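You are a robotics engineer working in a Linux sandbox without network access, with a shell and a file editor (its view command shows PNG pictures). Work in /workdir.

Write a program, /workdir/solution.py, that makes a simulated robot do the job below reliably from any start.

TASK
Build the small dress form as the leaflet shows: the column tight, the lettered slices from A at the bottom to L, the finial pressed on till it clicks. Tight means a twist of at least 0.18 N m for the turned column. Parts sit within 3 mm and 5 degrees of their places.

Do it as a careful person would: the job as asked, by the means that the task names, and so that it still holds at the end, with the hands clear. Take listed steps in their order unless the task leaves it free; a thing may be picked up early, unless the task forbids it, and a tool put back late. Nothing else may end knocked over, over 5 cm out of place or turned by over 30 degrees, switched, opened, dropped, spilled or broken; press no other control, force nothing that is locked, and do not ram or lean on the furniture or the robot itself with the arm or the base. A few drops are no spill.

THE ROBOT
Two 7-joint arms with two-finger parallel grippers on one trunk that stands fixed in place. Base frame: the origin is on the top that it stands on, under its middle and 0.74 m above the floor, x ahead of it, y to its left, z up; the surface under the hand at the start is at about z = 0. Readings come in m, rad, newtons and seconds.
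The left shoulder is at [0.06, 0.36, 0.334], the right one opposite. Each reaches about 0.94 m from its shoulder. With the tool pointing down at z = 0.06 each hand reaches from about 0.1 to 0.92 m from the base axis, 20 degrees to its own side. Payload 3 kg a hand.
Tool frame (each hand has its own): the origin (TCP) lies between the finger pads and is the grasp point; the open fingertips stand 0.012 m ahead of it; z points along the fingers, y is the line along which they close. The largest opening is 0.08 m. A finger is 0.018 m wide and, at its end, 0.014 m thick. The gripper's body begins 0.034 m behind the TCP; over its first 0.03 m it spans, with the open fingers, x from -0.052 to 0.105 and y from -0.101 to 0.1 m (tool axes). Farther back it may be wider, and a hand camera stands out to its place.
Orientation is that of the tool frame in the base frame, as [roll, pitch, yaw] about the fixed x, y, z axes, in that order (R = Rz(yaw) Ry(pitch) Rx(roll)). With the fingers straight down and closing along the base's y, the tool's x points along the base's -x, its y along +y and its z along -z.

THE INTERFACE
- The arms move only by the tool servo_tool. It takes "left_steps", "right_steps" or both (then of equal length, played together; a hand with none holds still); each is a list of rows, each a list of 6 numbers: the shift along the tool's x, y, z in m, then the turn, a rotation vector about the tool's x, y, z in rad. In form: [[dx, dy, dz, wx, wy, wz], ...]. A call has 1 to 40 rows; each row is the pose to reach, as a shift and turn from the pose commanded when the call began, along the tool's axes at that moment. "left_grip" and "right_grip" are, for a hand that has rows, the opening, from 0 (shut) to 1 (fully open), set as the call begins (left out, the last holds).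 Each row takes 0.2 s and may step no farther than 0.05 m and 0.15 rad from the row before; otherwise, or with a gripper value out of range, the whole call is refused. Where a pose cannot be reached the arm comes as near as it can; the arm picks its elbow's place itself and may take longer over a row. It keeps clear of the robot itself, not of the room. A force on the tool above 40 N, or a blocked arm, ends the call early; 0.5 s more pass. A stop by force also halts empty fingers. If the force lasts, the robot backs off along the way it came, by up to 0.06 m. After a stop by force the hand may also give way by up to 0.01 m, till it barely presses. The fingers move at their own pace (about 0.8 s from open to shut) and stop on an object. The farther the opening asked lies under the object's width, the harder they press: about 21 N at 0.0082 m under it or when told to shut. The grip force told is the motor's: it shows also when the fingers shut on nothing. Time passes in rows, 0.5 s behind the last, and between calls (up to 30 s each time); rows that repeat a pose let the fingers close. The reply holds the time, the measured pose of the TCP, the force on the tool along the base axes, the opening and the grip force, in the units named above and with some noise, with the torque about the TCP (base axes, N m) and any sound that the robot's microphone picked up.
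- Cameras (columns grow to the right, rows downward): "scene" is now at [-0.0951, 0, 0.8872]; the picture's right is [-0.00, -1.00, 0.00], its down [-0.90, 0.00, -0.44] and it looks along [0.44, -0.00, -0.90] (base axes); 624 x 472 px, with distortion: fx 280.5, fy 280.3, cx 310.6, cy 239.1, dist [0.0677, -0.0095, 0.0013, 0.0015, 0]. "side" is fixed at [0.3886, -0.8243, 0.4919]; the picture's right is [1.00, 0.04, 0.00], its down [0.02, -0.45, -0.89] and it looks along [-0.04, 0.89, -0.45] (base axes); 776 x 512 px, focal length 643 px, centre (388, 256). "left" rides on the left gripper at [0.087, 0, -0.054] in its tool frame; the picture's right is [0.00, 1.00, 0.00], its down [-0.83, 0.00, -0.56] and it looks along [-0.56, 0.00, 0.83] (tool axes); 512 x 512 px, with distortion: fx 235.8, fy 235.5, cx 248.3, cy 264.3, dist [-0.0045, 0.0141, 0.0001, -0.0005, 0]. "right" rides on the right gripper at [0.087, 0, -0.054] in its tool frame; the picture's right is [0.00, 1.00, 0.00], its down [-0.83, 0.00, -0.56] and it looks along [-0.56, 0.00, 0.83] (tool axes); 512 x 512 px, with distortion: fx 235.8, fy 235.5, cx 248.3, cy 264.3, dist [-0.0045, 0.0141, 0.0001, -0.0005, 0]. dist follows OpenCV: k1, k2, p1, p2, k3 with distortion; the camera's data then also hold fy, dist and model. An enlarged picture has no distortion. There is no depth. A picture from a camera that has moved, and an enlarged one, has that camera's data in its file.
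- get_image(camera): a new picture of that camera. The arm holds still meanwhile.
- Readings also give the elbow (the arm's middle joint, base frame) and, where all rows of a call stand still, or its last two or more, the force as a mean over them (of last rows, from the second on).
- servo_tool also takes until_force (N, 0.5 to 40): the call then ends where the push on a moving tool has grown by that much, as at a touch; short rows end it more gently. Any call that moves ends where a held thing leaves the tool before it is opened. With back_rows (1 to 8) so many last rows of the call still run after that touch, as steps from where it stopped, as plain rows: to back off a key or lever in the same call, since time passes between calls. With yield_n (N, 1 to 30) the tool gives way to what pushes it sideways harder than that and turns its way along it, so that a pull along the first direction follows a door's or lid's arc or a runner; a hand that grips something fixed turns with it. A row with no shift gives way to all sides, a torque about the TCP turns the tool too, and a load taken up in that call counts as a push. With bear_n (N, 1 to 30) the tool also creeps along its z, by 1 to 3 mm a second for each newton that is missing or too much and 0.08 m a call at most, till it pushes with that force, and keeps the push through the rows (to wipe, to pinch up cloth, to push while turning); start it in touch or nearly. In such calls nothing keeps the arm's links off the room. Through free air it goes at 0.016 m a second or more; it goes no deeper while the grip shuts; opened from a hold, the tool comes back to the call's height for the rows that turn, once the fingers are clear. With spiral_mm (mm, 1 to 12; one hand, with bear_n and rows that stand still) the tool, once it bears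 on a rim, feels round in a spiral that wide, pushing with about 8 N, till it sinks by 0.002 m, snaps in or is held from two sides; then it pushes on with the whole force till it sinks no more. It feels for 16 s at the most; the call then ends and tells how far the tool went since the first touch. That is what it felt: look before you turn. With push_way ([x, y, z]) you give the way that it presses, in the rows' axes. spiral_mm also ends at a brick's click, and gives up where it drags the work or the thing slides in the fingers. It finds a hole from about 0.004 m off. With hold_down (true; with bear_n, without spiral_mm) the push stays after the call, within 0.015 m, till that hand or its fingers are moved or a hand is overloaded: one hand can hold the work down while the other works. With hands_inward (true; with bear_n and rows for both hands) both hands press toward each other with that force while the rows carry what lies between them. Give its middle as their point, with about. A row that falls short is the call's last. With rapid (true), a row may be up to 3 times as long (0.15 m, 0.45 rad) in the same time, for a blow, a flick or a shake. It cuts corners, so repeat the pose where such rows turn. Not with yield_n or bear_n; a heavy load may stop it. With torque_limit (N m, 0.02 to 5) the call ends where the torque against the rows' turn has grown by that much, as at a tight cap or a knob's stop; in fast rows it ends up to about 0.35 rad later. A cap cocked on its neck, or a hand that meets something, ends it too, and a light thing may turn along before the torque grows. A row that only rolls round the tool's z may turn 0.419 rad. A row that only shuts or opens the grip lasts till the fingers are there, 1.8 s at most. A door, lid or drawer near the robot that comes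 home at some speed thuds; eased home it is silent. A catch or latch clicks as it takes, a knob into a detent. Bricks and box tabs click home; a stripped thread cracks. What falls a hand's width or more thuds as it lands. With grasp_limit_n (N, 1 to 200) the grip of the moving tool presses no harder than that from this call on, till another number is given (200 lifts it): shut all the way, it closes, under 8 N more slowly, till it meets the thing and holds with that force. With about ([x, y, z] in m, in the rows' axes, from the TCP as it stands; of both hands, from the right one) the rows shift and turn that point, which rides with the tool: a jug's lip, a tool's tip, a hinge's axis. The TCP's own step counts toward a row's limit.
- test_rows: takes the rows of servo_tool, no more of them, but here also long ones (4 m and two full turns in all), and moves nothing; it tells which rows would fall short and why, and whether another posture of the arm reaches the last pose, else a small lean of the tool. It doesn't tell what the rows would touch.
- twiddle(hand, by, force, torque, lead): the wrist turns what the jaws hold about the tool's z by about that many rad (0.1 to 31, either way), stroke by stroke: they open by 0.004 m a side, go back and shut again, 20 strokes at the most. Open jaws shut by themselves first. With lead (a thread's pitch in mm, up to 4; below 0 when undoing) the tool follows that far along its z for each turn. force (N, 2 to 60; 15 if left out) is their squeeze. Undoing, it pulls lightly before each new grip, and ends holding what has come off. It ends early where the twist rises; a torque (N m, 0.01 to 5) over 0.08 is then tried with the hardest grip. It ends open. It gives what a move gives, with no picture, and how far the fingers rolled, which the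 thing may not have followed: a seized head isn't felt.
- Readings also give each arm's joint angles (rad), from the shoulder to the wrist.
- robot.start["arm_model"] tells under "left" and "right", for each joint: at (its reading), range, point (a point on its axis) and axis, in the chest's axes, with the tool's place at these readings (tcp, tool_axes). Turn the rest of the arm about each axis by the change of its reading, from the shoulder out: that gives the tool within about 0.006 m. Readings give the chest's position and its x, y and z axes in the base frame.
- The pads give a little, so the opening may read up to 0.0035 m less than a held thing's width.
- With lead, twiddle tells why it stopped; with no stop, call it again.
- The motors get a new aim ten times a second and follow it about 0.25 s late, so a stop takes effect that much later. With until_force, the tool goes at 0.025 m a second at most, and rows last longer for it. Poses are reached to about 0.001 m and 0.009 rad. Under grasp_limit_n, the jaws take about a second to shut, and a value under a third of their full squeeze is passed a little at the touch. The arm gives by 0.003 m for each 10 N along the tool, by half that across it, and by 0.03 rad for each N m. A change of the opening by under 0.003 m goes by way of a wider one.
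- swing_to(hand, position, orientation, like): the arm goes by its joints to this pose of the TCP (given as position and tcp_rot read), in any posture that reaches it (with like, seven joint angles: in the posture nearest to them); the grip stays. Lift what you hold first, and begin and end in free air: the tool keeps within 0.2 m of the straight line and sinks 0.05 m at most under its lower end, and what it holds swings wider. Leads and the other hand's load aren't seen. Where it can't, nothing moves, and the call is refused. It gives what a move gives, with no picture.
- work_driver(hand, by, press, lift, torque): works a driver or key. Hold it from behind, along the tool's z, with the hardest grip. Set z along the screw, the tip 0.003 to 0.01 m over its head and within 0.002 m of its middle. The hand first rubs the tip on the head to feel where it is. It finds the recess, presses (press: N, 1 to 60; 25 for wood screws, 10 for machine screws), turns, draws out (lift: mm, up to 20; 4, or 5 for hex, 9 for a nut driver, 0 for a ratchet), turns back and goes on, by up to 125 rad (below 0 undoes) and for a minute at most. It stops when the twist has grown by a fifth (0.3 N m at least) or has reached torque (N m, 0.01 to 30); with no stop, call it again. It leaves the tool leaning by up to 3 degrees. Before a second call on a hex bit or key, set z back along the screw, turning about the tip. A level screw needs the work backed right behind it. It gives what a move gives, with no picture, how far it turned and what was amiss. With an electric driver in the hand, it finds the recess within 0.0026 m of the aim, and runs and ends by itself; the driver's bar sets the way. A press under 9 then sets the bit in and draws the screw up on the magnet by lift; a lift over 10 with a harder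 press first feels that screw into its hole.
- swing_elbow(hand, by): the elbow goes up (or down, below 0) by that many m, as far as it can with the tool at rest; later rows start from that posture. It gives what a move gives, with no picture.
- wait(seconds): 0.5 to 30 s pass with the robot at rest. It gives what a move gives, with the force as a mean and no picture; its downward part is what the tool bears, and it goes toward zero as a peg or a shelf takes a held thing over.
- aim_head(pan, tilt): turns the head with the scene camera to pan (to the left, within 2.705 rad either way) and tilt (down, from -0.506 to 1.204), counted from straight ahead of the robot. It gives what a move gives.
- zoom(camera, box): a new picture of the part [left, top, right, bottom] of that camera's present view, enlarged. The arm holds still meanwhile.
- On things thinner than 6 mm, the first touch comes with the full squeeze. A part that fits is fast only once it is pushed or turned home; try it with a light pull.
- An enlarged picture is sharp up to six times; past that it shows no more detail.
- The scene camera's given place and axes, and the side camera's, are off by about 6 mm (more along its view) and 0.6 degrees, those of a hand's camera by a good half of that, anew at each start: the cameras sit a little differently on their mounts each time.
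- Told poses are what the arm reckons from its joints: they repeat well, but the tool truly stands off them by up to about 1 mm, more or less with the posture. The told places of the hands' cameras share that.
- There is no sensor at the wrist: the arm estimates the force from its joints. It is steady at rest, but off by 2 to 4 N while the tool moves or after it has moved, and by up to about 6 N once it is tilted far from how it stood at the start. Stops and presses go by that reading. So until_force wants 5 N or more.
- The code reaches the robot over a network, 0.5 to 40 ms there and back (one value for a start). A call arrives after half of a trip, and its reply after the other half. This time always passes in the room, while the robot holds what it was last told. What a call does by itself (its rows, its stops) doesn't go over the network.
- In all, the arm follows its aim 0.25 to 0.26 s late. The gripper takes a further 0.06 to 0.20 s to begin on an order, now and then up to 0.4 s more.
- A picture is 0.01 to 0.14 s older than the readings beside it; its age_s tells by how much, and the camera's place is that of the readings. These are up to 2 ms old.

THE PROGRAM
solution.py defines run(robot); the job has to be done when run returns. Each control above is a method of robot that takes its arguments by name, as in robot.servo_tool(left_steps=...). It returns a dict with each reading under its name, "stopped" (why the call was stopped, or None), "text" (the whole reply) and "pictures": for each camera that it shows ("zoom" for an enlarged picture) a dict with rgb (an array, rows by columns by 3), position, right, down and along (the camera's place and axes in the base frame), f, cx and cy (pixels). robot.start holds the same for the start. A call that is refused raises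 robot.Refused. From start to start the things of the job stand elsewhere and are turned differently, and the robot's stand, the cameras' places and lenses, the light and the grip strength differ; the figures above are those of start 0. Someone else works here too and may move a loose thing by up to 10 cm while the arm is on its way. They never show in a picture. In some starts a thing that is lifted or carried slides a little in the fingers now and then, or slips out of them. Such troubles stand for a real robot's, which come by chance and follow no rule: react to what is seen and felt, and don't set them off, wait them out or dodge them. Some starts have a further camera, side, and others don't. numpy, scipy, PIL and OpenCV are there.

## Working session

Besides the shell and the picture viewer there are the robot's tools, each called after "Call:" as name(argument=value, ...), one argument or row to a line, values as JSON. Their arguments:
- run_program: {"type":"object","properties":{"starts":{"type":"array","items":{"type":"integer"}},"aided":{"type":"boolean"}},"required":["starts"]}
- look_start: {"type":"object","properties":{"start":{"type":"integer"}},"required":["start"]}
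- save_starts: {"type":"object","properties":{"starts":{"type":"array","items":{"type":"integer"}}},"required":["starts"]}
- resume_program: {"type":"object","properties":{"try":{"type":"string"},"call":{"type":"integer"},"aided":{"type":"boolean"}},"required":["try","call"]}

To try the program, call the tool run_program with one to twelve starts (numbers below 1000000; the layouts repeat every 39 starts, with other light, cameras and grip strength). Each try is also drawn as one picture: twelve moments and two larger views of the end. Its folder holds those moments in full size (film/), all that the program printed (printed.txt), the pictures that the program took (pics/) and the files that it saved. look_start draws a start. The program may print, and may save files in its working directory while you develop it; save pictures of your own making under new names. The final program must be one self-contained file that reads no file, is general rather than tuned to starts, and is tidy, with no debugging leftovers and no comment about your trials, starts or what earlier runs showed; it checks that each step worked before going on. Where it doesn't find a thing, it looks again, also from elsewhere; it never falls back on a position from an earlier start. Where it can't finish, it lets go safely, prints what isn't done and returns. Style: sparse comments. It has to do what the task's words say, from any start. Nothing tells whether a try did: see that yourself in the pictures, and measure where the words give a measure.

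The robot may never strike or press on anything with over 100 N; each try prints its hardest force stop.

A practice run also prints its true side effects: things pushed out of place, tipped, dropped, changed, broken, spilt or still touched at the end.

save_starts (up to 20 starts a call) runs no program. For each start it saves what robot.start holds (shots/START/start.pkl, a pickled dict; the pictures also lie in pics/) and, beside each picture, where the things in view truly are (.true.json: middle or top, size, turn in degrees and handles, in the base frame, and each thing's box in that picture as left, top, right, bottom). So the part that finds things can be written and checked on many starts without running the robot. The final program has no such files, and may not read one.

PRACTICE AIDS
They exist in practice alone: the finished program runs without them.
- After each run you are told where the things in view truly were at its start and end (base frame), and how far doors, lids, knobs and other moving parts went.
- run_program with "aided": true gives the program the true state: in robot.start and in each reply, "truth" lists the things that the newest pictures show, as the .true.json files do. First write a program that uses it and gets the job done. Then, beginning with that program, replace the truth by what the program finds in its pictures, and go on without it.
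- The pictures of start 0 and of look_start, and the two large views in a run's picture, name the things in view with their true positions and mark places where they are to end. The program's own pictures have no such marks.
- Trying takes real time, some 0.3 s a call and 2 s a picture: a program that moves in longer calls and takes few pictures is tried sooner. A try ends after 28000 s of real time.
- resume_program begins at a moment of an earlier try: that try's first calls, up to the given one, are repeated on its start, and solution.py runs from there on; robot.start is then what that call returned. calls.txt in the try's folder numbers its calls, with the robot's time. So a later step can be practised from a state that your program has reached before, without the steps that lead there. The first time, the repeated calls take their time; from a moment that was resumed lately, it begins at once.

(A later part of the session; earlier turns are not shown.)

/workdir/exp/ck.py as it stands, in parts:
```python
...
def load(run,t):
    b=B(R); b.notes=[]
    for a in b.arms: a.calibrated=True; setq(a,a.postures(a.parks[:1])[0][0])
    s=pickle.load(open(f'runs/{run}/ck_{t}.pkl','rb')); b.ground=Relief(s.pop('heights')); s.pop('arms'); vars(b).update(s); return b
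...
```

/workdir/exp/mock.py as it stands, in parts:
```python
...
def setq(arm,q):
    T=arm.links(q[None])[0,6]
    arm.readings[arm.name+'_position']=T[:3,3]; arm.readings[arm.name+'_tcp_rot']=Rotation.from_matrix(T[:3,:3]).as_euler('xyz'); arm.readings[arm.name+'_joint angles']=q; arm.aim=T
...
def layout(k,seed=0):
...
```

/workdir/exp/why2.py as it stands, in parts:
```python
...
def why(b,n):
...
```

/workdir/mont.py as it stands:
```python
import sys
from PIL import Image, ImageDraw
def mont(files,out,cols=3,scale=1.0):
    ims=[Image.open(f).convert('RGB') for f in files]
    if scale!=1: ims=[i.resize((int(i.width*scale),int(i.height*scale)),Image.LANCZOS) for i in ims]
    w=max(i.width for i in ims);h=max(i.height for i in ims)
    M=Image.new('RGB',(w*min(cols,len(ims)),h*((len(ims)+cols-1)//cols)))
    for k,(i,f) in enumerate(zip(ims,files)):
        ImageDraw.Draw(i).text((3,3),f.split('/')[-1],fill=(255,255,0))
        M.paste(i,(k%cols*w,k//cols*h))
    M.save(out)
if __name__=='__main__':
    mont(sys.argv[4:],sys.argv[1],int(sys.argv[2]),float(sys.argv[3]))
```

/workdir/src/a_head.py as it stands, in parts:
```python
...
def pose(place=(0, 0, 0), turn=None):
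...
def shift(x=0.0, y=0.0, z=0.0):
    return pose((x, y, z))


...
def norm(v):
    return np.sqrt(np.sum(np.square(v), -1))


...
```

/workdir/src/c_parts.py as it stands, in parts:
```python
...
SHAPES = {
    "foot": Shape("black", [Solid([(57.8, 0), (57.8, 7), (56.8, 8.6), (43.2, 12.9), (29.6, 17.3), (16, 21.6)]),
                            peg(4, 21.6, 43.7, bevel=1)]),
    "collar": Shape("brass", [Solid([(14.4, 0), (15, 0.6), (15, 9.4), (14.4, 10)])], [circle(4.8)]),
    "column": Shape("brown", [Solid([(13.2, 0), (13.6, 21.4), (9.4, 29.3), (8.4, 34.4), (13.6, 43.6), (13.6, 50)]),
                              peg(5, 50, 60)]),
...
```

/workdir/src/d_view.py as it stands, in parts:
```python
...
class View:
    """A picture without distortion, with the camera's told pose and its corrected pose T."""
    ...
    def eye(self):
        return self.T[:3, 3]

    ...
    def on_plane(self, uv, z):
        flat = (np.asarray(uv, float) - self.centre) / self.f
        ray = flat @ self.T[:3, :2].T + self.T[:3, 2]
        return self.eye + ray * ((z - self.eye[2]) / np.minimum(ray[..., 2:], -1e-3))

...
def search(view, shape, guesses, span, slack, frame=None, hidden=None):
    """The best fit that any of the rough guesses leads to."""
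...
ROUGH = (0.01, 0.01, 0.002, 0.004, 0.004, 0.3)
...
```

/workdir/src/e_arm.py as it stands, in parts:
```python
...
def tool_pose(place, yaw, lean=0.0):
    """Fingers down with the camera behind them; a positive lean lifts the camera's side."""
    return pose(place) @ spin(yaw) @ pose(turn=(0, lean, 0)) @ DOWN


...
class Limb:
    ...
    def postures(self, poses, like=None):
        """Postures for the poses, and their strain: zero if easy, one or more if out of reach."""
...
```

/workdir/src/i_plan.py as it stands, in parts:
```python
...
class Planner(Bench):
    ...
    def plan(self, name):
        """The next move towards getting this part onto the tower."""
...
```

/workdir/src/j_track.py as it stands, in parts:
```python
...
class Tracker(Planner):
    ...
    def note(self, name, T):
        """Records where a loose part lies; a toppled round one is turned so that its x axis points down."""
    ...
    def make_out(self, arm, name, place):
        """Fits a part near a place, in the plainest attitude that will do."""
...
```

View /tmp/a.png

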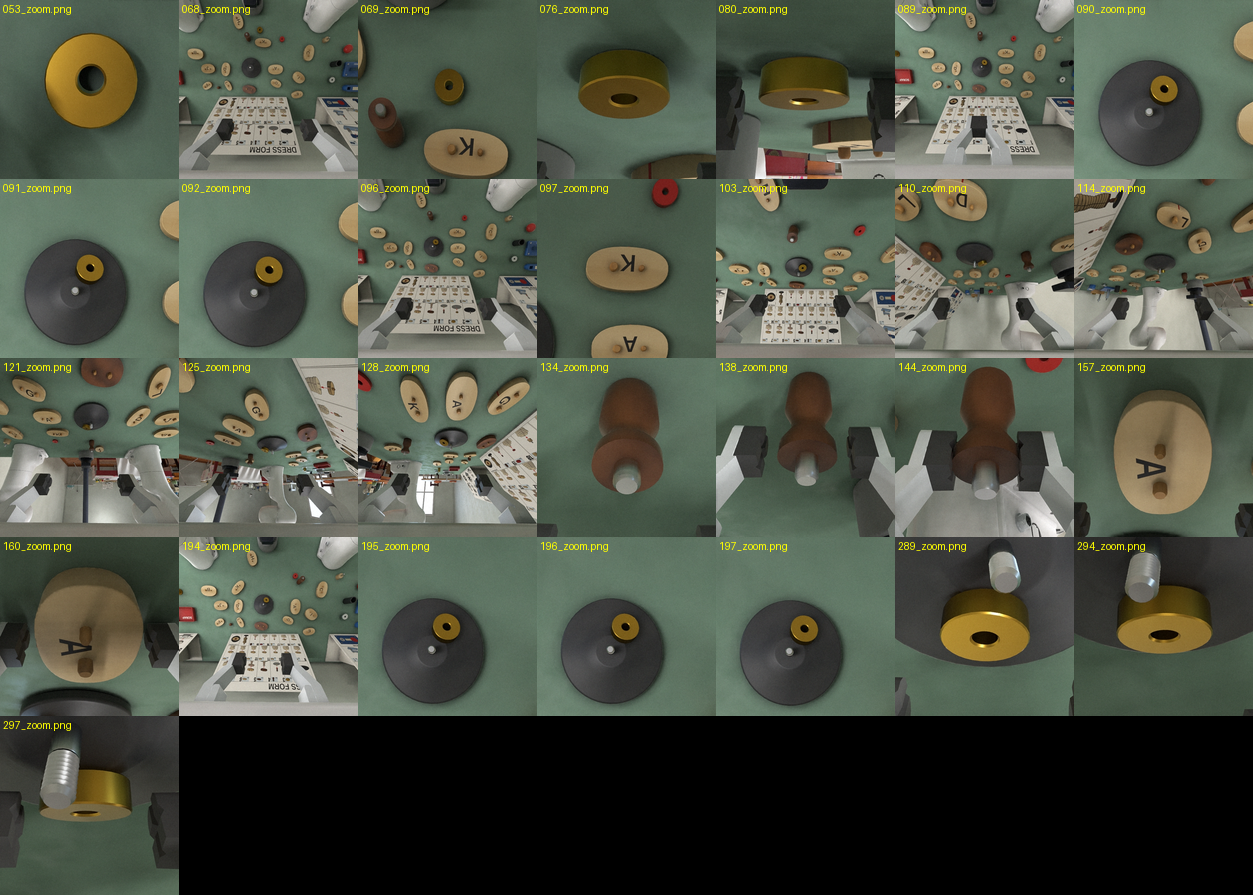

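```bash
cd /workdir; cat src/f_room.py; grep -n "def lies_flat" -A4 src/*.py; grep -n "def toppled" -A3 src/*.py; cat exp/why2.py; cat runs/045_start19525/pics/092_zoom.json | cut -c1-600
```

```text
# ---------------------------------------------------------------- room to move

Stop = namedtuple("Stop", "pose posture cost")
ROOMY = 0.05
LIFTS = (0, 0.02, 0.04, 0.07, 0.1, 0.14, 0.18, 0.22, 0.26, 0.3, 0.35)
BENDS = ((), (0.5,), (0.9,), (0.1,), (0.33, 0.67), (0.1, 0.5, 0.9))


class Relief:
    """The height of whatever stands on each cell of the table."""
    CELL, CORNER, SIZE = 4 * MM, np.array([-0.3, -1.1]), (330, 600)
    LEAFLET_SLOPE, LEAFLET_TOP, CLUTTER, WALL = 1.75, 0.275, 0.12, 2.0
    BOWL = np.array([(np.sin(a) * np.cos(b), np.sin(a) * np.sin(b), -np.cos(a))
                     for a in (0.6, 1.1, 1.55) for b in np.arange(10) * np.pi / 5 + a])

    def __init__(self, heights):
        self.heights = heights.astype(np.float32)

    @classmethod
    def cells(cls):
        return cls.CORNER + grid(*map(np.arange, cls.SIZE)).reshape(*cls.SIZE, 2) * cls.CELL

    @classmethod
    def robot_itself(cls, limbs):
        xy = cls.cells()
        x, y = np.moveaxis(xy, -1, 0)
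        layers = [0.08 * (np.hypot(x, y) < 0.053), 0.112 * ((abs(x + 0.03) < 0.1) & (abs(y) < 0.029)),
                  cls.WALL * ((abs(x + 0.05) < 0.07) & (abs(y) < 0.025))]
        for limb in limbs:
            layers.append(0.14 * (norm(xy - limb.shoulder[:2]) < 0.082))
            layers.append(0.14 * ((x < limb.shoulder[0]) & (abs(y - limb.shoulder[1]) < 0.1)))
        return np.max(layers, 0)

    @classmethod
    def flanks(cls, arms):
        return np.any([arm.side * cls.cells()[..., 1] > arm.flank for arm in arms], 0)

    @classmethod
    def unknown(cls, arms):
        return cls(np.maximum(cls.robot_itself(arms), np.where(cls.flanks(arms), cls.WALL, cls.LEAFLET_TOP)))

    @classmethod
    def from_views(cls, sights, arms):
        """All but the parts: other things as high as the views allow, the leaflets as slopes, the walls.

        Each sight is a view with the parts in it that are to count as bare table."""
        xy = cls.cells()
        views, masks = [view for view, _ in sights], [bare_table(*sight) for sight in sights]

        def clear(z):
            points, seen = np.dstack([xy, np.full(cls.SIZE, z)]), np.zeros(cls.SIZE, bool)
            for view, mask in zip(views, masks):
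                uv, near = view.project(points), norm(points - view.eye) < 0.2 + 1.4 * view.eye[2]
                seen |= near & view.shows(uv) & (sample(mask, uv) > 0)
            return seen

        _, labels, boxes, _ = cv2.connectedComponentsWithStats(cv2.morphologyEx(clear(0).astype(np.uint8), cv2.MORPH_OPEN, disc(1)))
        free = labels == 1 + boxes[1:, 4].argmax()
        x, y = np.moveaxis(xy, -1, 0)
        last = ndimage.grey_opening(ndimage.grey_closing(np.max(x * free, 0), 50), 25)
        last = np.where(last > 0.3, last, np.percentile(last[last > 0.3], 20))
        wall = np.maximum(ndimage.maximum_filter(last, 100), last.max() - 0.03) - 0.005
        robot = cls(cls.robot_itself(arms))
        taken = ~free & (x > 0.06) & (x < last - 0.012) & (robot.widened(0.02).heights == 0)
        taken = cv2.morphologyEx(taken.astype(np.uint8), cv2.MORPH_OPEN, np.ones((2, 2)))
        table = y[0, free.sum(0) * cls.CELL > 0.08]
        beyond = cls.flanks(arms) & ((y < table.min() + 0.03) | (y > table.max() - 0.03))
        heights = np.where((x > wall) | beyond, cls.WALL, np.clip((x - last) * cls.LEAFLET_SLOPE, 0, cls.LEAFLET_TOP))
        standing = taken > 0
        for z in np.r_[np.arange(0.01, 0.08, 0.005), np.arange(0.08, cls.CLUTTER + MM, 0.01)]:
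            heights = np.maximum(heights, z * standing)
            standing = (cv2.dilate(standing.astype(np.uint8), disc(1)) & cv2.dilate(taken, disc(2)) > 0) & ~clear(z)
        return cls(np.maximum(heights, robot.heights))

    def with_parts(self, parts, margin=0.0):
        heights = self.heights.copy()
        for name, T in parts.items():
            for band in SHAPES[name].bands:
                points = apply(T, band)
                cells = np.clip(((points[:, :2] - self.CORNER) / self.CELL).round().astype(np.int32), 9, np.array(self.SIZE) - 10)
                low, high = cells.min(0) - 9, cells.max(0) + 10
                stamp = np.zeros(high - low, np.uint8)
                cv2.fillPoly(stamp, [cv2.convexHull((cells - low)[:, ::-1].astype(np.int32))], 1)
                window = heights[low[0]:high[0], low[1]:high[1]]
                np.maximum(window, cv2.dilate(stamp, disc(round(margin / self.CELL))) * points[:, 2].max(), out=window)
        return Relief(heights)

    def widened(self, margin):
        return Relief(cv2.dilate(self.heights, disc(round(margin / self.CELL))))

    def at(self, points):
        i, j = (np.clip(((points[..., k] - self.CORNER[k]) / self.CELL + 0.5).astype(int), 0, self.SIZE[k] - 1) for k in (0, 1))
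        return self.heights[i, j]

    def headroom(self, limb, postures, opening, load=None):
        """How far the hand, its load and the wrist could sink in each posture."""
        hand = hand_points(round(opening, 3))
        points = hand if load is None else np.concatenate([hand, load])
        poses = limb.links(postures)[:, 6]
        wrist = limb.spheres(postures)[:, limb.WRIST, None] + limb.RADII[limb.WRIST, None, None] * self.BOWL
        wrist[..., 2] -= 0.018 * (wrist[..., 2] < 0.055)
        points = np.hstack([points @ poses[:, :3, :3].transpose(0, 2, 1) + poses[:, None, :3, 3], wrist.reshape(len(poses), -1, 3)])
        floor = self.at(points)
        # The robot keeps its hands well away from the bases of its arms.
        x, y, _ = np.moveaxis(points[:, :len(hand)], -1, 0)
        least = np.where(hand[:, 0] > 0.05, 0.097, 0.102)
        floor[np.nonzero(np.hypot(x - limb.shoulder[0], abs(y) - abs(limb.shoulder[1])) < least)] = 0.16
        return np.min(points[..., 2] - floor, 1)


def sweep(first, last):
    return np.linspace(first, last, 3 + int(abs(last - first).max() / 0.04))


class Router:
    """Finds ways for one arm, with its load, over the relief and past the other arm."""

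    def __init__(self, arm, other, relief):
        self.arm, self.other, self.relief = arm, other, relief
        self.tight, self.roomy = (Relief(np.maximum(np.minimum(relief.widened(margin).heights, 0.32), relief.widened(wall).heights))
                                  for margin, wall in ((0.012, 0), (0.02, 0.004)))
        self.load = None if arm.hold is None else apply(arm.hold.part, SHAPES[arm.hold.name].points)

    def room(self, postures):
        return np.minimum(self.arm.room(np.atleast_2d(postures), self.other, self.other.posture[None]), ROOMY)

    def free(self, postures):
        return self.roomy.headroom(self.arm, postures, self.arm.gap, self.load) > 0.012

    def stops_over(self, T, like):
        """Places in free air that a straight line joins to the pose."""
        arm, stops = self.arm, {}
        outward = T[:2, 3] - arm.shoulder[:2]
        easier = unit(outward) * np.sign(0.5 - norm(outward))
        for slant in ((0, 0), 0.4 * easier, easier, (0.7 * np.sign(0.35 - T[0, 3]), 0)):
            poses = np.array([pose(lift * np.r_[slant, 1]) @ T for lift in LIFTS])
            postures, strain = arm.postures(poses, like)
            clear = (self.relief.headroom(arm, postures, arm.gap, self.load) >= 0) | (norm(slant) == 0)
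            open_way = np.logical_and.accumulate(np.r_[True, ((strain < 1.25) & clear)[1:]])
            least = np.minimum.accumulate(self.room(postures))
            costs = LIFTS + 0.01 * norm(slant) + 20 * (least[0] - least) + 0.2 * abs(postures[:, 2])
            for k in np.flatnonzero(open_way & self.free(postures)):
                if k not in stops or costs[k] < stops[k].cost:
                    stops[k] = Stop(poses[k], postures[k], costs[k])
        return list(stops.values())

    def swing_cost(self, first, last):
        postures = sweep(first, last)
        places = self.arm.links(postures)[:, 6, :3, 3]
        direct = norm(np.cross(places - places[0], unit(places[-1] - places[0]))).max() < 0.16
        even = places[:, 2].min() > places[[0, -1], 2].min() - 0.04
        if not (direct and even and self.free(postures).all()):
            return np.inf
        rooms = self.room(postures)
        return 20 * (rooms[[0, -1]].min() - rooms.min())

    def via(self, start, end, share):
        arm = self.arm
        T = arm.links((start.posture + share * (end.posture - start.posture))[None])[0, 6]
        T[:3, 3] = np.r_[arm.shoulder[:2] + 0.36 * unit(T[:2, 3] - arm.shoulder[:2]), max(start.pose[2, 3], end.pose[2, 3])]
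        postures, strain = arm.postures([T])
        return [Stop(T, postures[0], 0)] if strain[0] < 1 else []

    def route(self, goal):
        """The lowest clear way to goal: straight up or back, a few swings, straight in."""
        starts, ends = self.stops_over(self.arm.now, self.arm.posture), self.stops_over(goal, None)
        ways = [(1.1 * start.cost + end.cost + 0.15 * len(bends), start, end, bends)
                for start, end, bends in itertools.product(starts, ends, BENDS)]
        lowest, best = np.inf, None
        for cost, start, end, bends in sorted(ways, key=lambda way: way[0]):
            if cost >= lowest:
                break
            stops = [start, *(stop for share in bends for stop in self.via(start, end, share)), end]
            for first, last in zip(stops, stops[1:]):
                cost += self.swing_cost(first.posture, last.posture) if cost < lowest else 0
            if cost < lowest:
                lowest, best = cost, stops
        if best is None:
            raise NoWay(f"the {self.arm.name} hand has no clear way")
        return best

    def swing(self, stop):
        """Goes on to a stop, if the way is clear from the posture that the arm has truly taken."""
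        arm, postures = self.arm, sweep(self.arm.posture, stop.posture)
        if self.tight.headroom(arm, postures, arm.gap, self.load).min() < 0.005:
            log("   replan", arm.posture.round(2))  # DEV
            return False
        try:
            arm.swing(stop.pose, stop.posture)
        except NoWay:
            log("   refused", show(stop.pose), stop.posture.round(2), self.room(np.linspace(arm.posture, stop.posture, 6)).round(3))  # DEV
            if self.room(stop.posture)[0] < ROOMY or abs(arm.posture - postures[0]).max() > 0.05:
                raise
            # Out of a tight place, rows may get through where a swing does not.
            arm.go(*arm.links(np.linspace(arm.posture, stop.posture, 12)[1:-1])[:, 6], stop.pose)
        return True


src/a_head.py:85:def lies_flat(T):
src/a_head.py-86-    return tilt_of(T) < 0.05 and T[2, 3] < 0.004
src/a_head.py-87-
src/a_head.py-88-
src/a_head.py-89-def toppled(T):
src/a_head.py:89:def toppled(T):
src/a_head.py-90-    return tilt_of(T) > 0.8
src/a_head.py-91-
src/a_head.py-92-
--
src/g_grips.py:81:def toppled_grips(name):
src/g_grips.py-82-    """Grips for a part on its side or on its face. The more one leans, the farther it can turn the part."""
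src/g_grips.py-83-    shape, on_side, found = SHAPES[name], pose(turn=(0, -np.pi / 2, 0)), []
src/g_grips.py-84-    for side, lean in itertools.product((0, 1), LEANS):
import sys; sys.path.insert(0,'/workdir/exp')
from mock import *
np.set_printoptions(legacy='1.25')
def why(b,n):
    p=b.loose[n][:3,3]; print(p)
    print({m:(T[:2,3]-p[:2]).round(3) for m,T in b.loose.items() if norm(T[:3,3]-p)<0.2})
    if SHAPES[n].round and lies_flat(b.loose[n]): b.loose[n]=pose(p)@spin(b.arms[int(p[1]<0)].bearing(p))
    T=b.loose[n]; rel=b.relief([n]).widened(.004); out=[]
    for arm in b.arms:
        gs=grips(n,T); P=np.array([T@g.tool for g in gs]); q,s=arm.postures(P); q2,s2=arm.postures(shift(z=.045)@P); o=b.other(arm)
        r=arm.room(q,o,o.upright(o.parks)); r2=arm.room(q2,o,o.upright(o.parks))
        for k,g in enumerate(gs):
            hand=hand_points(round(g.opening,3)); pts=apply(P[k],hand); fl=rel.at(pts)
            least=np.where(hand[:,0]>0.05,0.097,0.102); rr=np.hypot(pts[:,0]-arm.shoulder[0],abs(pts[:,1])-0.36)
            pen=np.where(pts[:,2]<0.16,least-rr,-1); i=pen.argmax(); j=(pts[:,2]-fl).argmin()
            bad=max(pen[i],0)*3+max(0,-(pts[:,2]-fl)[j])*0.2+max(0,min(max(s[k],s2[k]),3)-1)*.05+max(0,-min(r[k],r2[k]))
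            out.append((bad,f"{arm.name} w{g.width*1000:.0f} z{P[k,2,3]:.3f} lean {np.arcsin(P[k,2,0]):.2f} yaw {yaw_of(P[k]@DOWN):.2f} s {s[k]:.2f} {s2[k]:.2f} room {r[k]:.3f} keepout {pen[i]:.3f} at {hand[i].round(3)} op {g.opening:.3f} all {rel.headroom(arm,q[k:k+1],g.opening)[0]:.3f} floor {(pts[:,2]-fl)[j]:.3f} at {hand[j].round(3)} {pts[j].round(3)}"))
    for x in sorted(out)[:8]: print(x[1])
if __name__=='__main__': why(layout(int(sys.argv[1]))[0],sys.argv[2])
{"position": [0.3606, -0.0194, 0.522], "right": [-0.0039, 1.0, 0.0058], "down": [0.9805, 0.0027, 0.1964], "along": [0.1964, 0.0065, -0.9805], "f": 1243.2, "cx": 217.7, "cy": 703.7, "age_s": 0.046}
```

```bash
cd /workdir; sed -n 1,60p exp/mock.py; cat src/d_view.py | sed -n 1,175p
```

```text
exec(open('/workdir/exp/lib.py').read())
import sys, json, time, re
from multiprocessing import Pool
class R:
    start=pickle.load(open('shots/0/start.pkl','rb'))
    class Refused(Exception): pass
def setq(arm,q):
    T=arm.links(q[None])[0,6]
    arm.readings[arm.name+'_position']=T[:3,3]; arm.readings[arm.name+'_tcp_rot']=Rotation.from_matrix(T[:3,:3]).as_euler('xyz'); arm.readings[arm.name+'_joint angles']=q; arm.aim=T
def follow(self,poses,opening=None,**o):
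    if opening is not None: self.readings[self.name+'_finger_gap']=opening or B.width
    if 'torque_limit' in o: poses=poses[:1]
    for T in poses[::max(1,len(poses)//6)]+poses[-1:]:
        q,s=self.postures([T],self.posture)
        if s[0]>1.25: break
        setq(self,q[0])
    self.sounds.add('snap'); return dict(stopped=None,text='')
Arm.follow=follow
def swing(self,goal,q): B.swung+=abs(q-self.posture).max()/0.7; setq(self,q)
Arm.swing=swing
class B(Builder):
    width=0; swung=0
    def measure(self,arm,name,guesses,*a,**k): return (self.built[name] if name in self.built else guesses[0]),0.8
    def pick(self,arm,name,grip): B.width=grip.width; super().pick(arm,name,grip)
    def find(self,name): self.loose[name]=shift(*self.missing.pop(name)[:2])@spin(yaw_of(self.last))
    def look_around(self,p): self.notes.append('LOOK')
    def carry_out(self,p):
        name=p.name; self.last=p.target
        if p.cost>1.5 or p.use<2: self.notes.append(f"{name} {p.arm.name[0]}{p.cost:.1f}/{tilt_of(self.loose[name]@p.grip.tool@DOWN):.1f}"+["D","*",""][p.use])
        super().carry_out(p)
    def step(self,name):
        try: super().step(name)
        except Trouble as t: self.notes.append(f"[{name}: {t}]"); raise
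def layout(k,seed=0):
    b=B(R); b.notes=[]; rng=np.random.default_rng(k+100*seed)
    for a in b.arms: a.calibrated=True; setq(a,a.postures(a.parks[:1])[0][0])
    real=[f for f in sorted(glob.glob('runs/*/survey.pkl')) if int(re.search(r'start(\d+)',f)[1])%39==k and int(f[5:8])>=11]
    if real:
        s=pickle.load(open(real[-1],'rb')); b.loose=dict(s['loose'])
        b.ground=Relief.from_views([(mkview(*v),b.loose) for v in s['views']],b.arms)
    else:
        things=max((json.load(open(f)) for f in glob.glob(f'shots/{k}/pics/*.true.json')),key=lambda t:len(str(t)))
        things=things if isinstance(things,list) else things['things']
        for t in things:
            n={'form foot':'foot','column collar':'collar','hip plate':'hip','form neck':'neck'}.get(t['name'])
            if n is None: n=[x for x in SLICES if x not in b.loose][0]
            b.loose[n]=shift(*t['centre'][:2])@spin(np.radians(t['yaw']))
        x=Relief.cells()[...,0]; last=max(apply(T,SHAPES[n].points)[:,0].max() for n,T in b.loose.items())+0.015
        b.ground=Relief(np.maximum(Relief.robot_itself(b.arms),np.where(x>last+0.14,2,np.clip((x-last)*1.75,0,0.275))))
    def free(n,p): return b.relief([n]).widened(SHAPES[n].radius+0.004).at(p)==0 and p[0]>0.09
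    for n in SHAPES:
        while n not in b.loose:
            p=np.r_[rng.uniform(0.1,0.55),b.loose['foot'][1,3]+rng.uniform(-.45,.45),0]
            if free(n,p): b.loose[n]=pose(p)@spin(rng.uniform(0,7))
    if seed:
        for n in ORDER:
            for _ in range(9):
                p=b.loose[n][:3,3]+np.r_[rng.uniform(-.08,.08,2),0]
                if free(n,p): b.loose[n]=pose(p)@spin(rng.uniform(0,7)); break
    b.built={'foot':level(b.loose.pop('foot'))}
# ---------------------------------------------------------------- measuring in pictures

# How many pixels away edges are looked for, round by round, when a guess is poor.
FAR = (14, 10, 7, 4, 2.5, 2.5)


class View:
    """A picture without distortion, with the camera's told pose and its corrected pose T."""
    CHANNELS = np.array([[0.33, 0.34, 0.33], [1.2, -1.2, 0], [0.3, 0.3, -0.6]], np.float32)

    def __init__(self, picture, fix):
        self.rgb, self.f = np.asarray(picture["rgb"]), picture["f"]
        self.centre = np.array([picture["cx"], picture["cy"]])
        u, _, vt = np.linalg.svd(np.array([picture[k] for k in ("right", "down", "along")]).T)
        self.told = pose(picture["position"], u @ vt)
        self.T = self.told @ fix
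        self.size = np.array(self.rgb.shape[1::-1])
        self.blurs = {}

    @property
    def eye(self):
        return self.T[:3, 3]

    def pixels(self, local):
        return local[..., :2] / np.maximum(local[..., 2:], 1e-3) * self.f + self.centre

    def project(self, points):
        return self.pixels(apply(inv(self.T), points))

    def on_plane(self, uv, z):
        flat = (np.asarray(uv, float) - self.centre) / self.f
        ray = flat @ self.T[:3, :2].T + self.T[:3, 2]
        return self.eye + ray * ((z - self.eye[2]) / np.minimum(ray[..., 2:], -1e-3))

    def shows(self, uv, border=3):
        return np.all((uv > border) & (uv < self.size - 1 - border), -1)

    def scale(self, point):
        """Pixels per metre at this point."""
        return self.f / max(apply(inv(self.T), point)[2], 0.01)

    def tones(self, blur):
        if blur not in self.blurs:
            self.blurs[blur] = cv2.GaussianBlur(cv2.transform(self.rgb.astype(np.float32), self.CHANNELS), (0, 0), blur)
        return self.blurs[blur]


def sample(image, uv):
    uv = uv.astype(np.float32)
    return cv2.remap(image, uv[..., 0], uv[..., 1], cv2.INTER_LINEAR, borderMode=cv2.BORDER_REPLICATE)


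def outline(view, shape, T, hidden=None):
    """A part's visible edge points, their pixels and their normals in the picture."""
    points, ways = shape.edges(apply(inv(T), view.eye))
    uv = view.project(apply(T, points))
    keep = view.shows(uv)
    if hidden is not None:
        keep &= ~hidden(apply(T, points), view.eye)
    along = unit(view.project(apply(T, points + 1e-4 * ways)) - uv)
    return points[keep], uv[keep], (along[:, ::-1] * [1, -1])[keep]


def snap(view, uv, normals, reach, blur):
    """For each point, the offset along its normal to the likeliest edge, and that edge's weight."""
    steps = np.arange(-reach - 1.5, reach + 1.51, 0.5)
    line = uv[:, None] + normals[:, None] * steps[:, None]
    along = normals[:, None, ::-1] * [1, -1]
    tones = sum(sample(view.tones(blur), line + along * t) for t in (-1.6, 0, 1.6)) / 3
    slope, steps = norm(tones[:, 2:] - tones[:, :-2]), steps[1:-1]
    left, mid, right = slope[:, :-2], slope[:, 1:-1], slope[:, 2:]
    merit = np.where((mid >= left) & (mid > right), mid ** 0.7, 0) * np.exp(-(steps[1:-1] / reach) ** 2)
    i, k = np.arange(len(uv)), merit.argmax(1)
    bend = np.minimum(left[i, k] - 2 * mid[i, k] + right[i, k], -1e-6)
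    offset = steps[1:-1][k] + np.clip(0.25 * (left[i, k] - right[i, k]) / bend, -0.5, 0.5)
    strength = np.where(merit[i, k] > 0, mid[i, k] * blur, 0)
    return offset, strength ** 2 / (strength ** 2 + 9)


def slide(view, shape, T, span, turns=(0,), hidden=None):
    """Shifts and turns a part on its level to where the picture's edges suit it best."""
    points, _, normals = outline(view, shape, T, hidden)
    if len(points) < 20:
        return T, 0.0
    every = 1 + len(points) // 160
    points, normals = points[::every], normals[::every]
    scale = view.scale(T[:3, 3])
    count = int(np.clip(span * scale / 2, 2, 9))
    blur = int(np.clip(round(0.45 * span * scale / count), 1, 5))
    ticks = np.linspace(-span, span, 2 * count + 1)
    offsets = grid(ticks, ticks, [0])
    best = (T, 0.0)
    for turn in turns:
        turned = pose(T[:3, 3], (spin(turn) @ T)[:3, :3])
        uv = view.project(apply(turned, points) + offsets[:, None])
        step = norm(sample(view.tones(blur), uv + blur * normals) - sample(view.tones(blur), uv - blur * normals))
        score = np.mean(step / (step + 12), 1)
        if score.max() > best[1]:
            best = (pose(offsets[score.argmax()]) @ turned, score.max())
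    return best


def fit(view, shape, T, slack, frame=None, hidden=None, reaches=FAR[2:]):
    """Refines a pose on the picture's edges; also gives the share of the edges that agree.

    slack is how far the pose is expected to be off along and about the axes of frame."""
    frame = pose(T[:3, 3]) if frame is None else frame
    local, stiffness, x = inv(frame) @ T, np.asarray(slack, float) ** -2, np.zeros(6)
    scale = view.scale(T[:3, 3])

    def moved(change):
        result = frame @ pose(change[:3], change[3:]) @ local
        return result @ spin(-yaw_of(inv(T) @ result)) if shape.round else result

    for reach in reaches:
        points, uv, normals = outline(view, shape, moved(x), hidden)
        if len(points) < 20:
            return T, 0.0
        offset, weight = snap(view, uv, normals, reach, 1 if scale < 4500 else 1.5)
        slopes = np.stack([np.sum((view.project(apply(moved(x + d), points)) - uv) * normals, 1)
                           for d in 1e-5 * np.eye(6)], 1) * 1e5
        step = np.zeros(6)
        for width in reach * np.array([1, 0.7, 0.5, 0.4, 0.4]):
            w = weight / (1 + ((offset - slopes @ step) / width) ** 2) ** 2
            w *= 40 / len(w) / max(0.4, 0.08 * MM * scale) ** 2
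            step = np.linalg.solve(slopes.T * w @ slopes + np.diag(stiffness), slopes.T @ (w * offset) - stiffness * x)
        x += step
    return moved(x), float(np.mean(weight * np.exp(-((offset - slopes @ step) / max(1, 0.25 * MM * scale)) ** 2)))


def search(view, shape, guesses, span, slack, frame=None, hidden=None):
    """The best fit that any of the rough guesses leads to."""
    small_turns = (0,) if shape.round else (-0.12, -0.06, 0, 0.06, 0.12) if len(guesses) < 9 else (-0.1, 0.1)
    slid = sorted((slide(view, shape, T, span, small_turns, hidden) for T in guesses), key=lambda guess: -guess[1])[:10]
    starts = [slide(view, shape, T, span / 4, small_turns, hidden)[0] if span > 0.015 else T for T, _ in slid]
    tries = [(T, FAR) for T in [guesses[0]] + starts] + [(T, FAR[3:]) for T in (guesses[0], starts[0])]
    return max((fit(view, shape, T, slack, frame, hidden, reaches) for T, reaches in tries), key=lambda result: result[1])


def hues(view, known):
    """Redness, blueness and brightness of each pixel against the green table; known parts count as table."""
    image = np.log(cv2.GaussianBlur(view.rgb.astype(np.float32), (0, 0), 0.8) + 6)
    image = np.dstack([image[..., 0] - image[..., 1], image[..., 2] - image[..., 1], image[..., 1]])
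    dullness = image[..., :2].max(-1)
    image -= np.median(image[dullness <= np.percentile(dullness, 18)], 0)
    for name, T in known.items():
        for solid in SHAPES[name].solids:
            uv = view.project(apply(T, solid.rings().reshape(-1, 3)))
            hull = cv2.convexHull(np.clip(uv, -2000, 2000).round().astype(np.int32))
            cv2.fillPoly(image, [hull], (0, 0, 0))
            cv2.polylines(image, [hull], True, (0, 0, 0), 5)
    return image


def is_table(hue):
    return (abs(hue[..., 0]) < 0.09) & (abs(hue[..., 1]) < 0.11)


def disc(radius):
    return cv2.getStructuringElement(cv2.MORPH_ELLIPSE, (2 * radius + 1, 2 * radius + 1))


def bare_table(view, known):
    """A mask of the table's pixels. Black things mirror its hue, but are much darker than it."""
    hue = hues(view, known)
    green, light = is_table(hue).astype(np.float32), hue[..., 2]
    around = cv2.GaussianBlur(light * green, (0, 0), 20) / (cv2.GaussianBlur(green, (0, 0), 20) + 1e-3)
    mask = cv2.morphologyEx((green * (light > around - 0.45)).astype(np.uint8), cv2.MORPH_OPEN, disc(2))
    return cv2.morphologyEx(mask, cv2.MORPH_CLOSE, disc(2))


def patches(view, known, foot=None):
    """Patches on the table or the foot that may be further parts: colour, area, middle, and way of the long axis."""
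    cell, corner = 1.5 * MM, np.array([-0.1, -0.9, 0.01])
    plane = corner + grid(np.arange(640), np.arange(1400), [0]).reshape(640, 1400, 3) * cell
```

```bash
cd /workdir; cat exp/lib.py | head -20; cat > exp/slope.py <<'E'
import sys; sys.path.insert(0,'/workdir/exp')
from mock import *
from why2 import why
from PIL import Image
b=layout(25)[0]
d=json.load(open('runs/045_start19525/pics/092_zoom.json')); d['rgb']=np.array(Image.open('runs/045_start19525/pics/092_zoom.png'))[...,:3]
v=View(d,np.eye(4))
F,a=search(v,SHAPES['foot'],[shift(.32,-.02)],0.02,ROUGH); print('foot',F[:3,3].round(4),a)
v.T=pose(b.built['foot'][:3,3]-F[:3,3])@v.T
def measure(arm,name,guesses,slack,span=0.008,hidden=None,frame=None):
    f=search(v,SHAPES[name],guesses,span,slack,frame); print('  fit',f[0][:3,3].round(4),f[0][:3,2].round(2),round(f[1],2)); return f
b.measure=measure
arm=b.arms[0]; setq(arm,arm.postures([tool_pose((0.42,-0.02,0.45),0)])[0][0])
place=v.on_plane((265,258),0.01)*(1,1,0)
T,a=b.make_out(arm,'collar',place); print(T.round(3),a, norm((T-b.built['foot'])[:2,3]))
b.note('collar',T); p=b.plan('collar'); print(p.cost,p.use); why(b,'collar')
E
python3 exp/slope.py
```

```text
import glob, os
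os.chdir('/workdir')
_src=''.join(open(f).read() for f in sorted(glob.glob('src/*.py')))
exec('\n'.join(l for l in _src.split('\n') if not l.endswith('# DEV')))
import pickle
np.set_printoptions(suppress=True, linewidth=200)
def mkview(rgb,f,c,T):
    v=View(dict(rgb=rgb,f=f,cx=c[0],cy=c[1],right=T[:3,0],down=T[:3,1],along=T[:3,2],position=T[:3,3]),np.eye(4)); return v
def draw(view,shape,T,hidden=None,gain=1.0):
    im=np.ascontiguousarray(np.clip(view.rgb[...,::-1]*gain,0,255).astype(np.uint8))
    for u,v in outline(view,shape,T,hidden)[1]: cv2.circle(im,(int(round(u*16)),int(round(v*16))),12,(0,255,255),-1,cv2.LINE_AA,4)
    return im
def six(T): return (np.r_[T[:3,3], rotvec(T)]*1000).round(1).tolist()
foot [ 0.313  -0.0178  0.0025] 0.7609956512969064
  fit [ 0.2943 -0.0036  0.0068] [-0.  0.  1.] 0.46
  fit [ 0.2821 -0.0027 -0.0509] [0.23 0.16 0.96] 0.54
  fit [ 0.293  -0.004  -0.0052] [-0.73  0.33 -0.6 ] 0.69
[[ 0.643 -0.237 -0.728  0.295]
 [ 0.028 -0.943  0.332 -0.005]
 [-0.765 -0.234 -0.6    0.018]
 [ 0.     0.     0.     1.   ]] 0.6947484183494231 0.028315511733888177
inf None
[ 0.29483904 -0.00475779  0.01750326]
{'D': array([ 0.033, -0.164]), 'collar': array([0., 0.]), 'K': array([-0.111,  0.055]), 'column': array([-0.132, -0.024]), 'A': array([0.031, 0.129]), 'G': array([0.117, 0.134]), 'hip': array([ 0.151, -0.031])}
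left w30 z0.017 lean 0.24 yaw 2.71 s 0.07 0.01 room 0.182 keepout -0.217 at [-0.032  0.102 -0.13 ] op 0.044 all -0.016 floor -0.016 at [0.003 0.022 0.012] [ 0.286 -0.025  0.006]
right w30 z0.017 lean 0.24 yaw 2.71 s 0.12 0.27 room 0.200 keepout -0.217 at [-0.032  0.102 -0.13 ] op 0.044 all -0.016 floor -0.016 at [0.003 0.022 0.012] [ 0.286 -0.025  0.006]
left w30 z0.017 lean -0.24 yaw -0.43 s 0.07 0.01 room 0.182 keepout -0.217 at [ 0.032 -0.102 -0.13 ] op 0.044 all -0.016 floor -0.016 at [-0.003 -0.022  0.012] [ 0.286 -0.025  0.006]
right w30 z0.017 lean -0.24 yaw -0.43 s 0.48 0.90 room 0.200 keepout -0.217 at [ 0.032 -0.102 -0.13 ] op 0.044 all -0.016 floor -0.016 at [-0.003 -0.022  0.012] [ 0.286 -0.025  0.006]
left w30 z0.017 lean 0.14 yaw 2.71 s 0.00 0.08 room 0.198 keepout -0.217 at [-0.032  0.102 -0.13 ] op 0.044 all -0.016 floor -0.016 at [0.003 0.022 0.012] [ 0.285 -0.024  0.005]
right w30 z0.017 lean 0.14 yaw 2.71 s 0.08 0.17 room 0.209 keepout -0.217 at [-0.032  0.102 -0.13 ] op 0.044 all -0.016 floor -0.016 at [0.003 0.022 0.012] [ 0.285 -0.024  0.005]
left w30 z0.017 lean -0.04 yaw -0.43 s 0.01 0.03 room 0.215 keepout -0.217 at [ 0.032 -0.102 -0.13 ] op 0.044 all -0.016 floor -0.016 at [-0.003 -0.022  0.012] [ 0.284 -0.024  0.005]
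right w30 z0.017 lean -0.04 yaw -0.43 s 0.03 0.05 room 0.216 keepout -0.217 at [ 0.032 -0.102 -0.13 ] op 0.044 all -0.016 floor -0.016 at [-0.003 -0.022  0.012] [ 0.284 -0.024  0.005]
```

```bash
cd /workdir; grep -vE "^[0-9]+ [0-9.]+ s [a-z_]+$" runs/045_start7837/calls.txt | head; awk '$2>40 && $2<330' runs/045_start7837/calls.txt | awk '{printf "%s:%s:%s ", $1,$2,substr($4,1,2)} NR%16==0{print ""}'; echo;  ls runs/045_start7837/pics/*.png | xargs -n1 basename | sed 's/_zoom.png//' | sed -n 25,100p | tr '\n' ' '; python3 mont.py /tmp/a.png 8 0.3 $(ls runs/045_start7837/pics/*.png | sed -n 27,82p)
```

```text
33:41.2:sw 34:41.3:zo 35:43.5:sw 36:43.5:zo 37:46.0:sw 38:46.0:zo 39:48.6:sw 40:48.6:zo 41:54.3:se 42:56.2:sw 43:56.2:zo 44:57.0:se 45:58.6:se 46:58.6:zo 47:60.3:se 48:61.5:se 
49:62.3:se 50:65.2:sw 51:65.3:zo 52:66.1:se 53:69.0:se 54:69.7:se 55:70.6:se 56:71.6:se 57:81.9:se 58:84.5:sw 59:85.2:se 60:85.2:zo 61:86.0:se 62:87.6:se 63:87.6:zo 64:89.3:se 
65:90.5:se 66:91.8:sw 67:91.8:zo 68:92.7:se 69:95.3:se 70:96.6:se 71:97.6:se 72:101.6:sw 73:101.7:zo 74:101.8:zo 75:102.9:se 76:105.8:se 77:106.5:se 78:107.4:se 79:108.4:se 80:109.8:se 
81:115.8:sw 82:116.5:se 83:116.5:zo 84:117.3:se 85:118.4:se 86:118.5:zo 87:120.2:se 88:121.3:se 89:123.3:sw 90:123.4:zo 91:123.4:zo 92:126.8:se 93:127.5:se 94:128.2:se 95:129.0:se 96:131.3:se 
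97:132.5:se 98:133.2:se 99:134.4:se 100:135.8:sw 101:137.0:sw 102:137.9:se 103:137.9:zo 104:138.1:zo 105:140.1:se 106:143.3:se 107:144.3:se 108:145.2:se 109:145.2:zo 110:146.8:se 111:148.6:se 112:150.3:sw 
113:153.7:sw 114:156.6:sw 115:156.6:zo 116:157.4:se 117:159.2:se 118:159.2:zo 119:160.0:se 120:161.2:se 121:162.3:se 122:165.6:sw 123:166.4:se 124:166.5:zo 125:166.6:zo 126:167.6:se 127:168.3:se 128:169.1:se 
129:169.8:se 130:171.8:se 131:172.7:se 132:173.7:se 133:173.7:zo 134:175.1:se 135:178.9:se 136:181.3:sw 137:185.1:sw 138:187.8:sw 139:189.3:se 140:189.3:zo 141:190.3:se 142:192.0:se 143:192.7:se 144:193.4:se 
145:196.0:se 146:197.3:se 147:198.9:se 148:198.9:zo 149:199.7:se 150:200.8:se 151:201.6:se 152:203.3:se 153:204.7:se 154:206.4:se 155:206.4:zo 156:207.2:se 157:208.0:se 158:209.1:se 159:209.8:se 160:211.6:se 
161:213.3:se 162:214.9:se 163:214.9:zo 164:215.7:se 165:216.9:se 166:217.7:se 167:219.4:se 168:220.8:se 169:222.3:se 170:222.3:zo 171:223.2:se 172:223.9:se 173:224.6:se 174:225.8:se 175:226.5:se 176:229.4:se 
177:230.8:se 178:232.3:se 179:232.3:zo 180:233.2:se 181:233.9:se 182:234.6:se 183:235.4:se 184:236.8:se 185:237.5:se 186:239.3:se 187:241.2:se 188:242.9:se 189:242.9:zo 190:243.8:se 191:244.5:se 192:245.7:se 
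193:246.4:se 194:248.2:se 195:249.5:se 196:251.0:se 197:251.1:zo 198:251.9:se 199:253.0:se 200:253.7:se 201:255.5:se 202:256.8:se 203:258.4:se 204:258.4:zo 205:259.2:se 206:260.3:se 207:261.1:se 208:263.2:se 
209:264.8:se 210:266.3:se 211:266.3:zo 212:267.1:se 213:267.9:se 214:268.6:se 215:270.2:se 216:271.0:se 217:271.7:se 218:273.1:se 219:274.0:se 220:275.2:se 221:275.2:zo 222:276.1:se 223:277.1:se 224:277.8:se 
225:283.9:se 226:285.3:se 227:287.0:se 228:287.0:zo 229:287.9:se 230:289.0:se 231:289.7:se 232:293.1:se 233:294.6:se 234:296.1:se 235:296.2:zo 236:297.0:se 237:297.9:se 238:298.6:se 239:299.4:se 240:300.2:se 
241:301.7:se 242:302.5:se 243:302.5:zo 244:303.3:se 245:304.9:se 246:305.8:se 247:311.5:se 248:313.0:se 249:314.6:se 250:314.6:zo 251:315.4:se 252:316.5:se 253:317.3:se 254:318.0:se 255:319.5:se 256:320.5:se 
257:321.4:se 258:321.4:zo 259:322.2:se 260:323.0:se 261:323.7:se 262:324.9:se 263:325.7:se 
040 043 045 048 052 055 061 073 077 081 089 090 101 104 109 110 123 124 130 138 141 148 149 157 166 175 183 191 199 209 220 228 236 243 254 262 269 278 285 294 304 312 323 326 331 340 343 347 348 354 358 362 366 367 377 381 385 390 391 401 405 408 412 413 418 422 425 432 433 440 444 447 451 452 453 460 
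```

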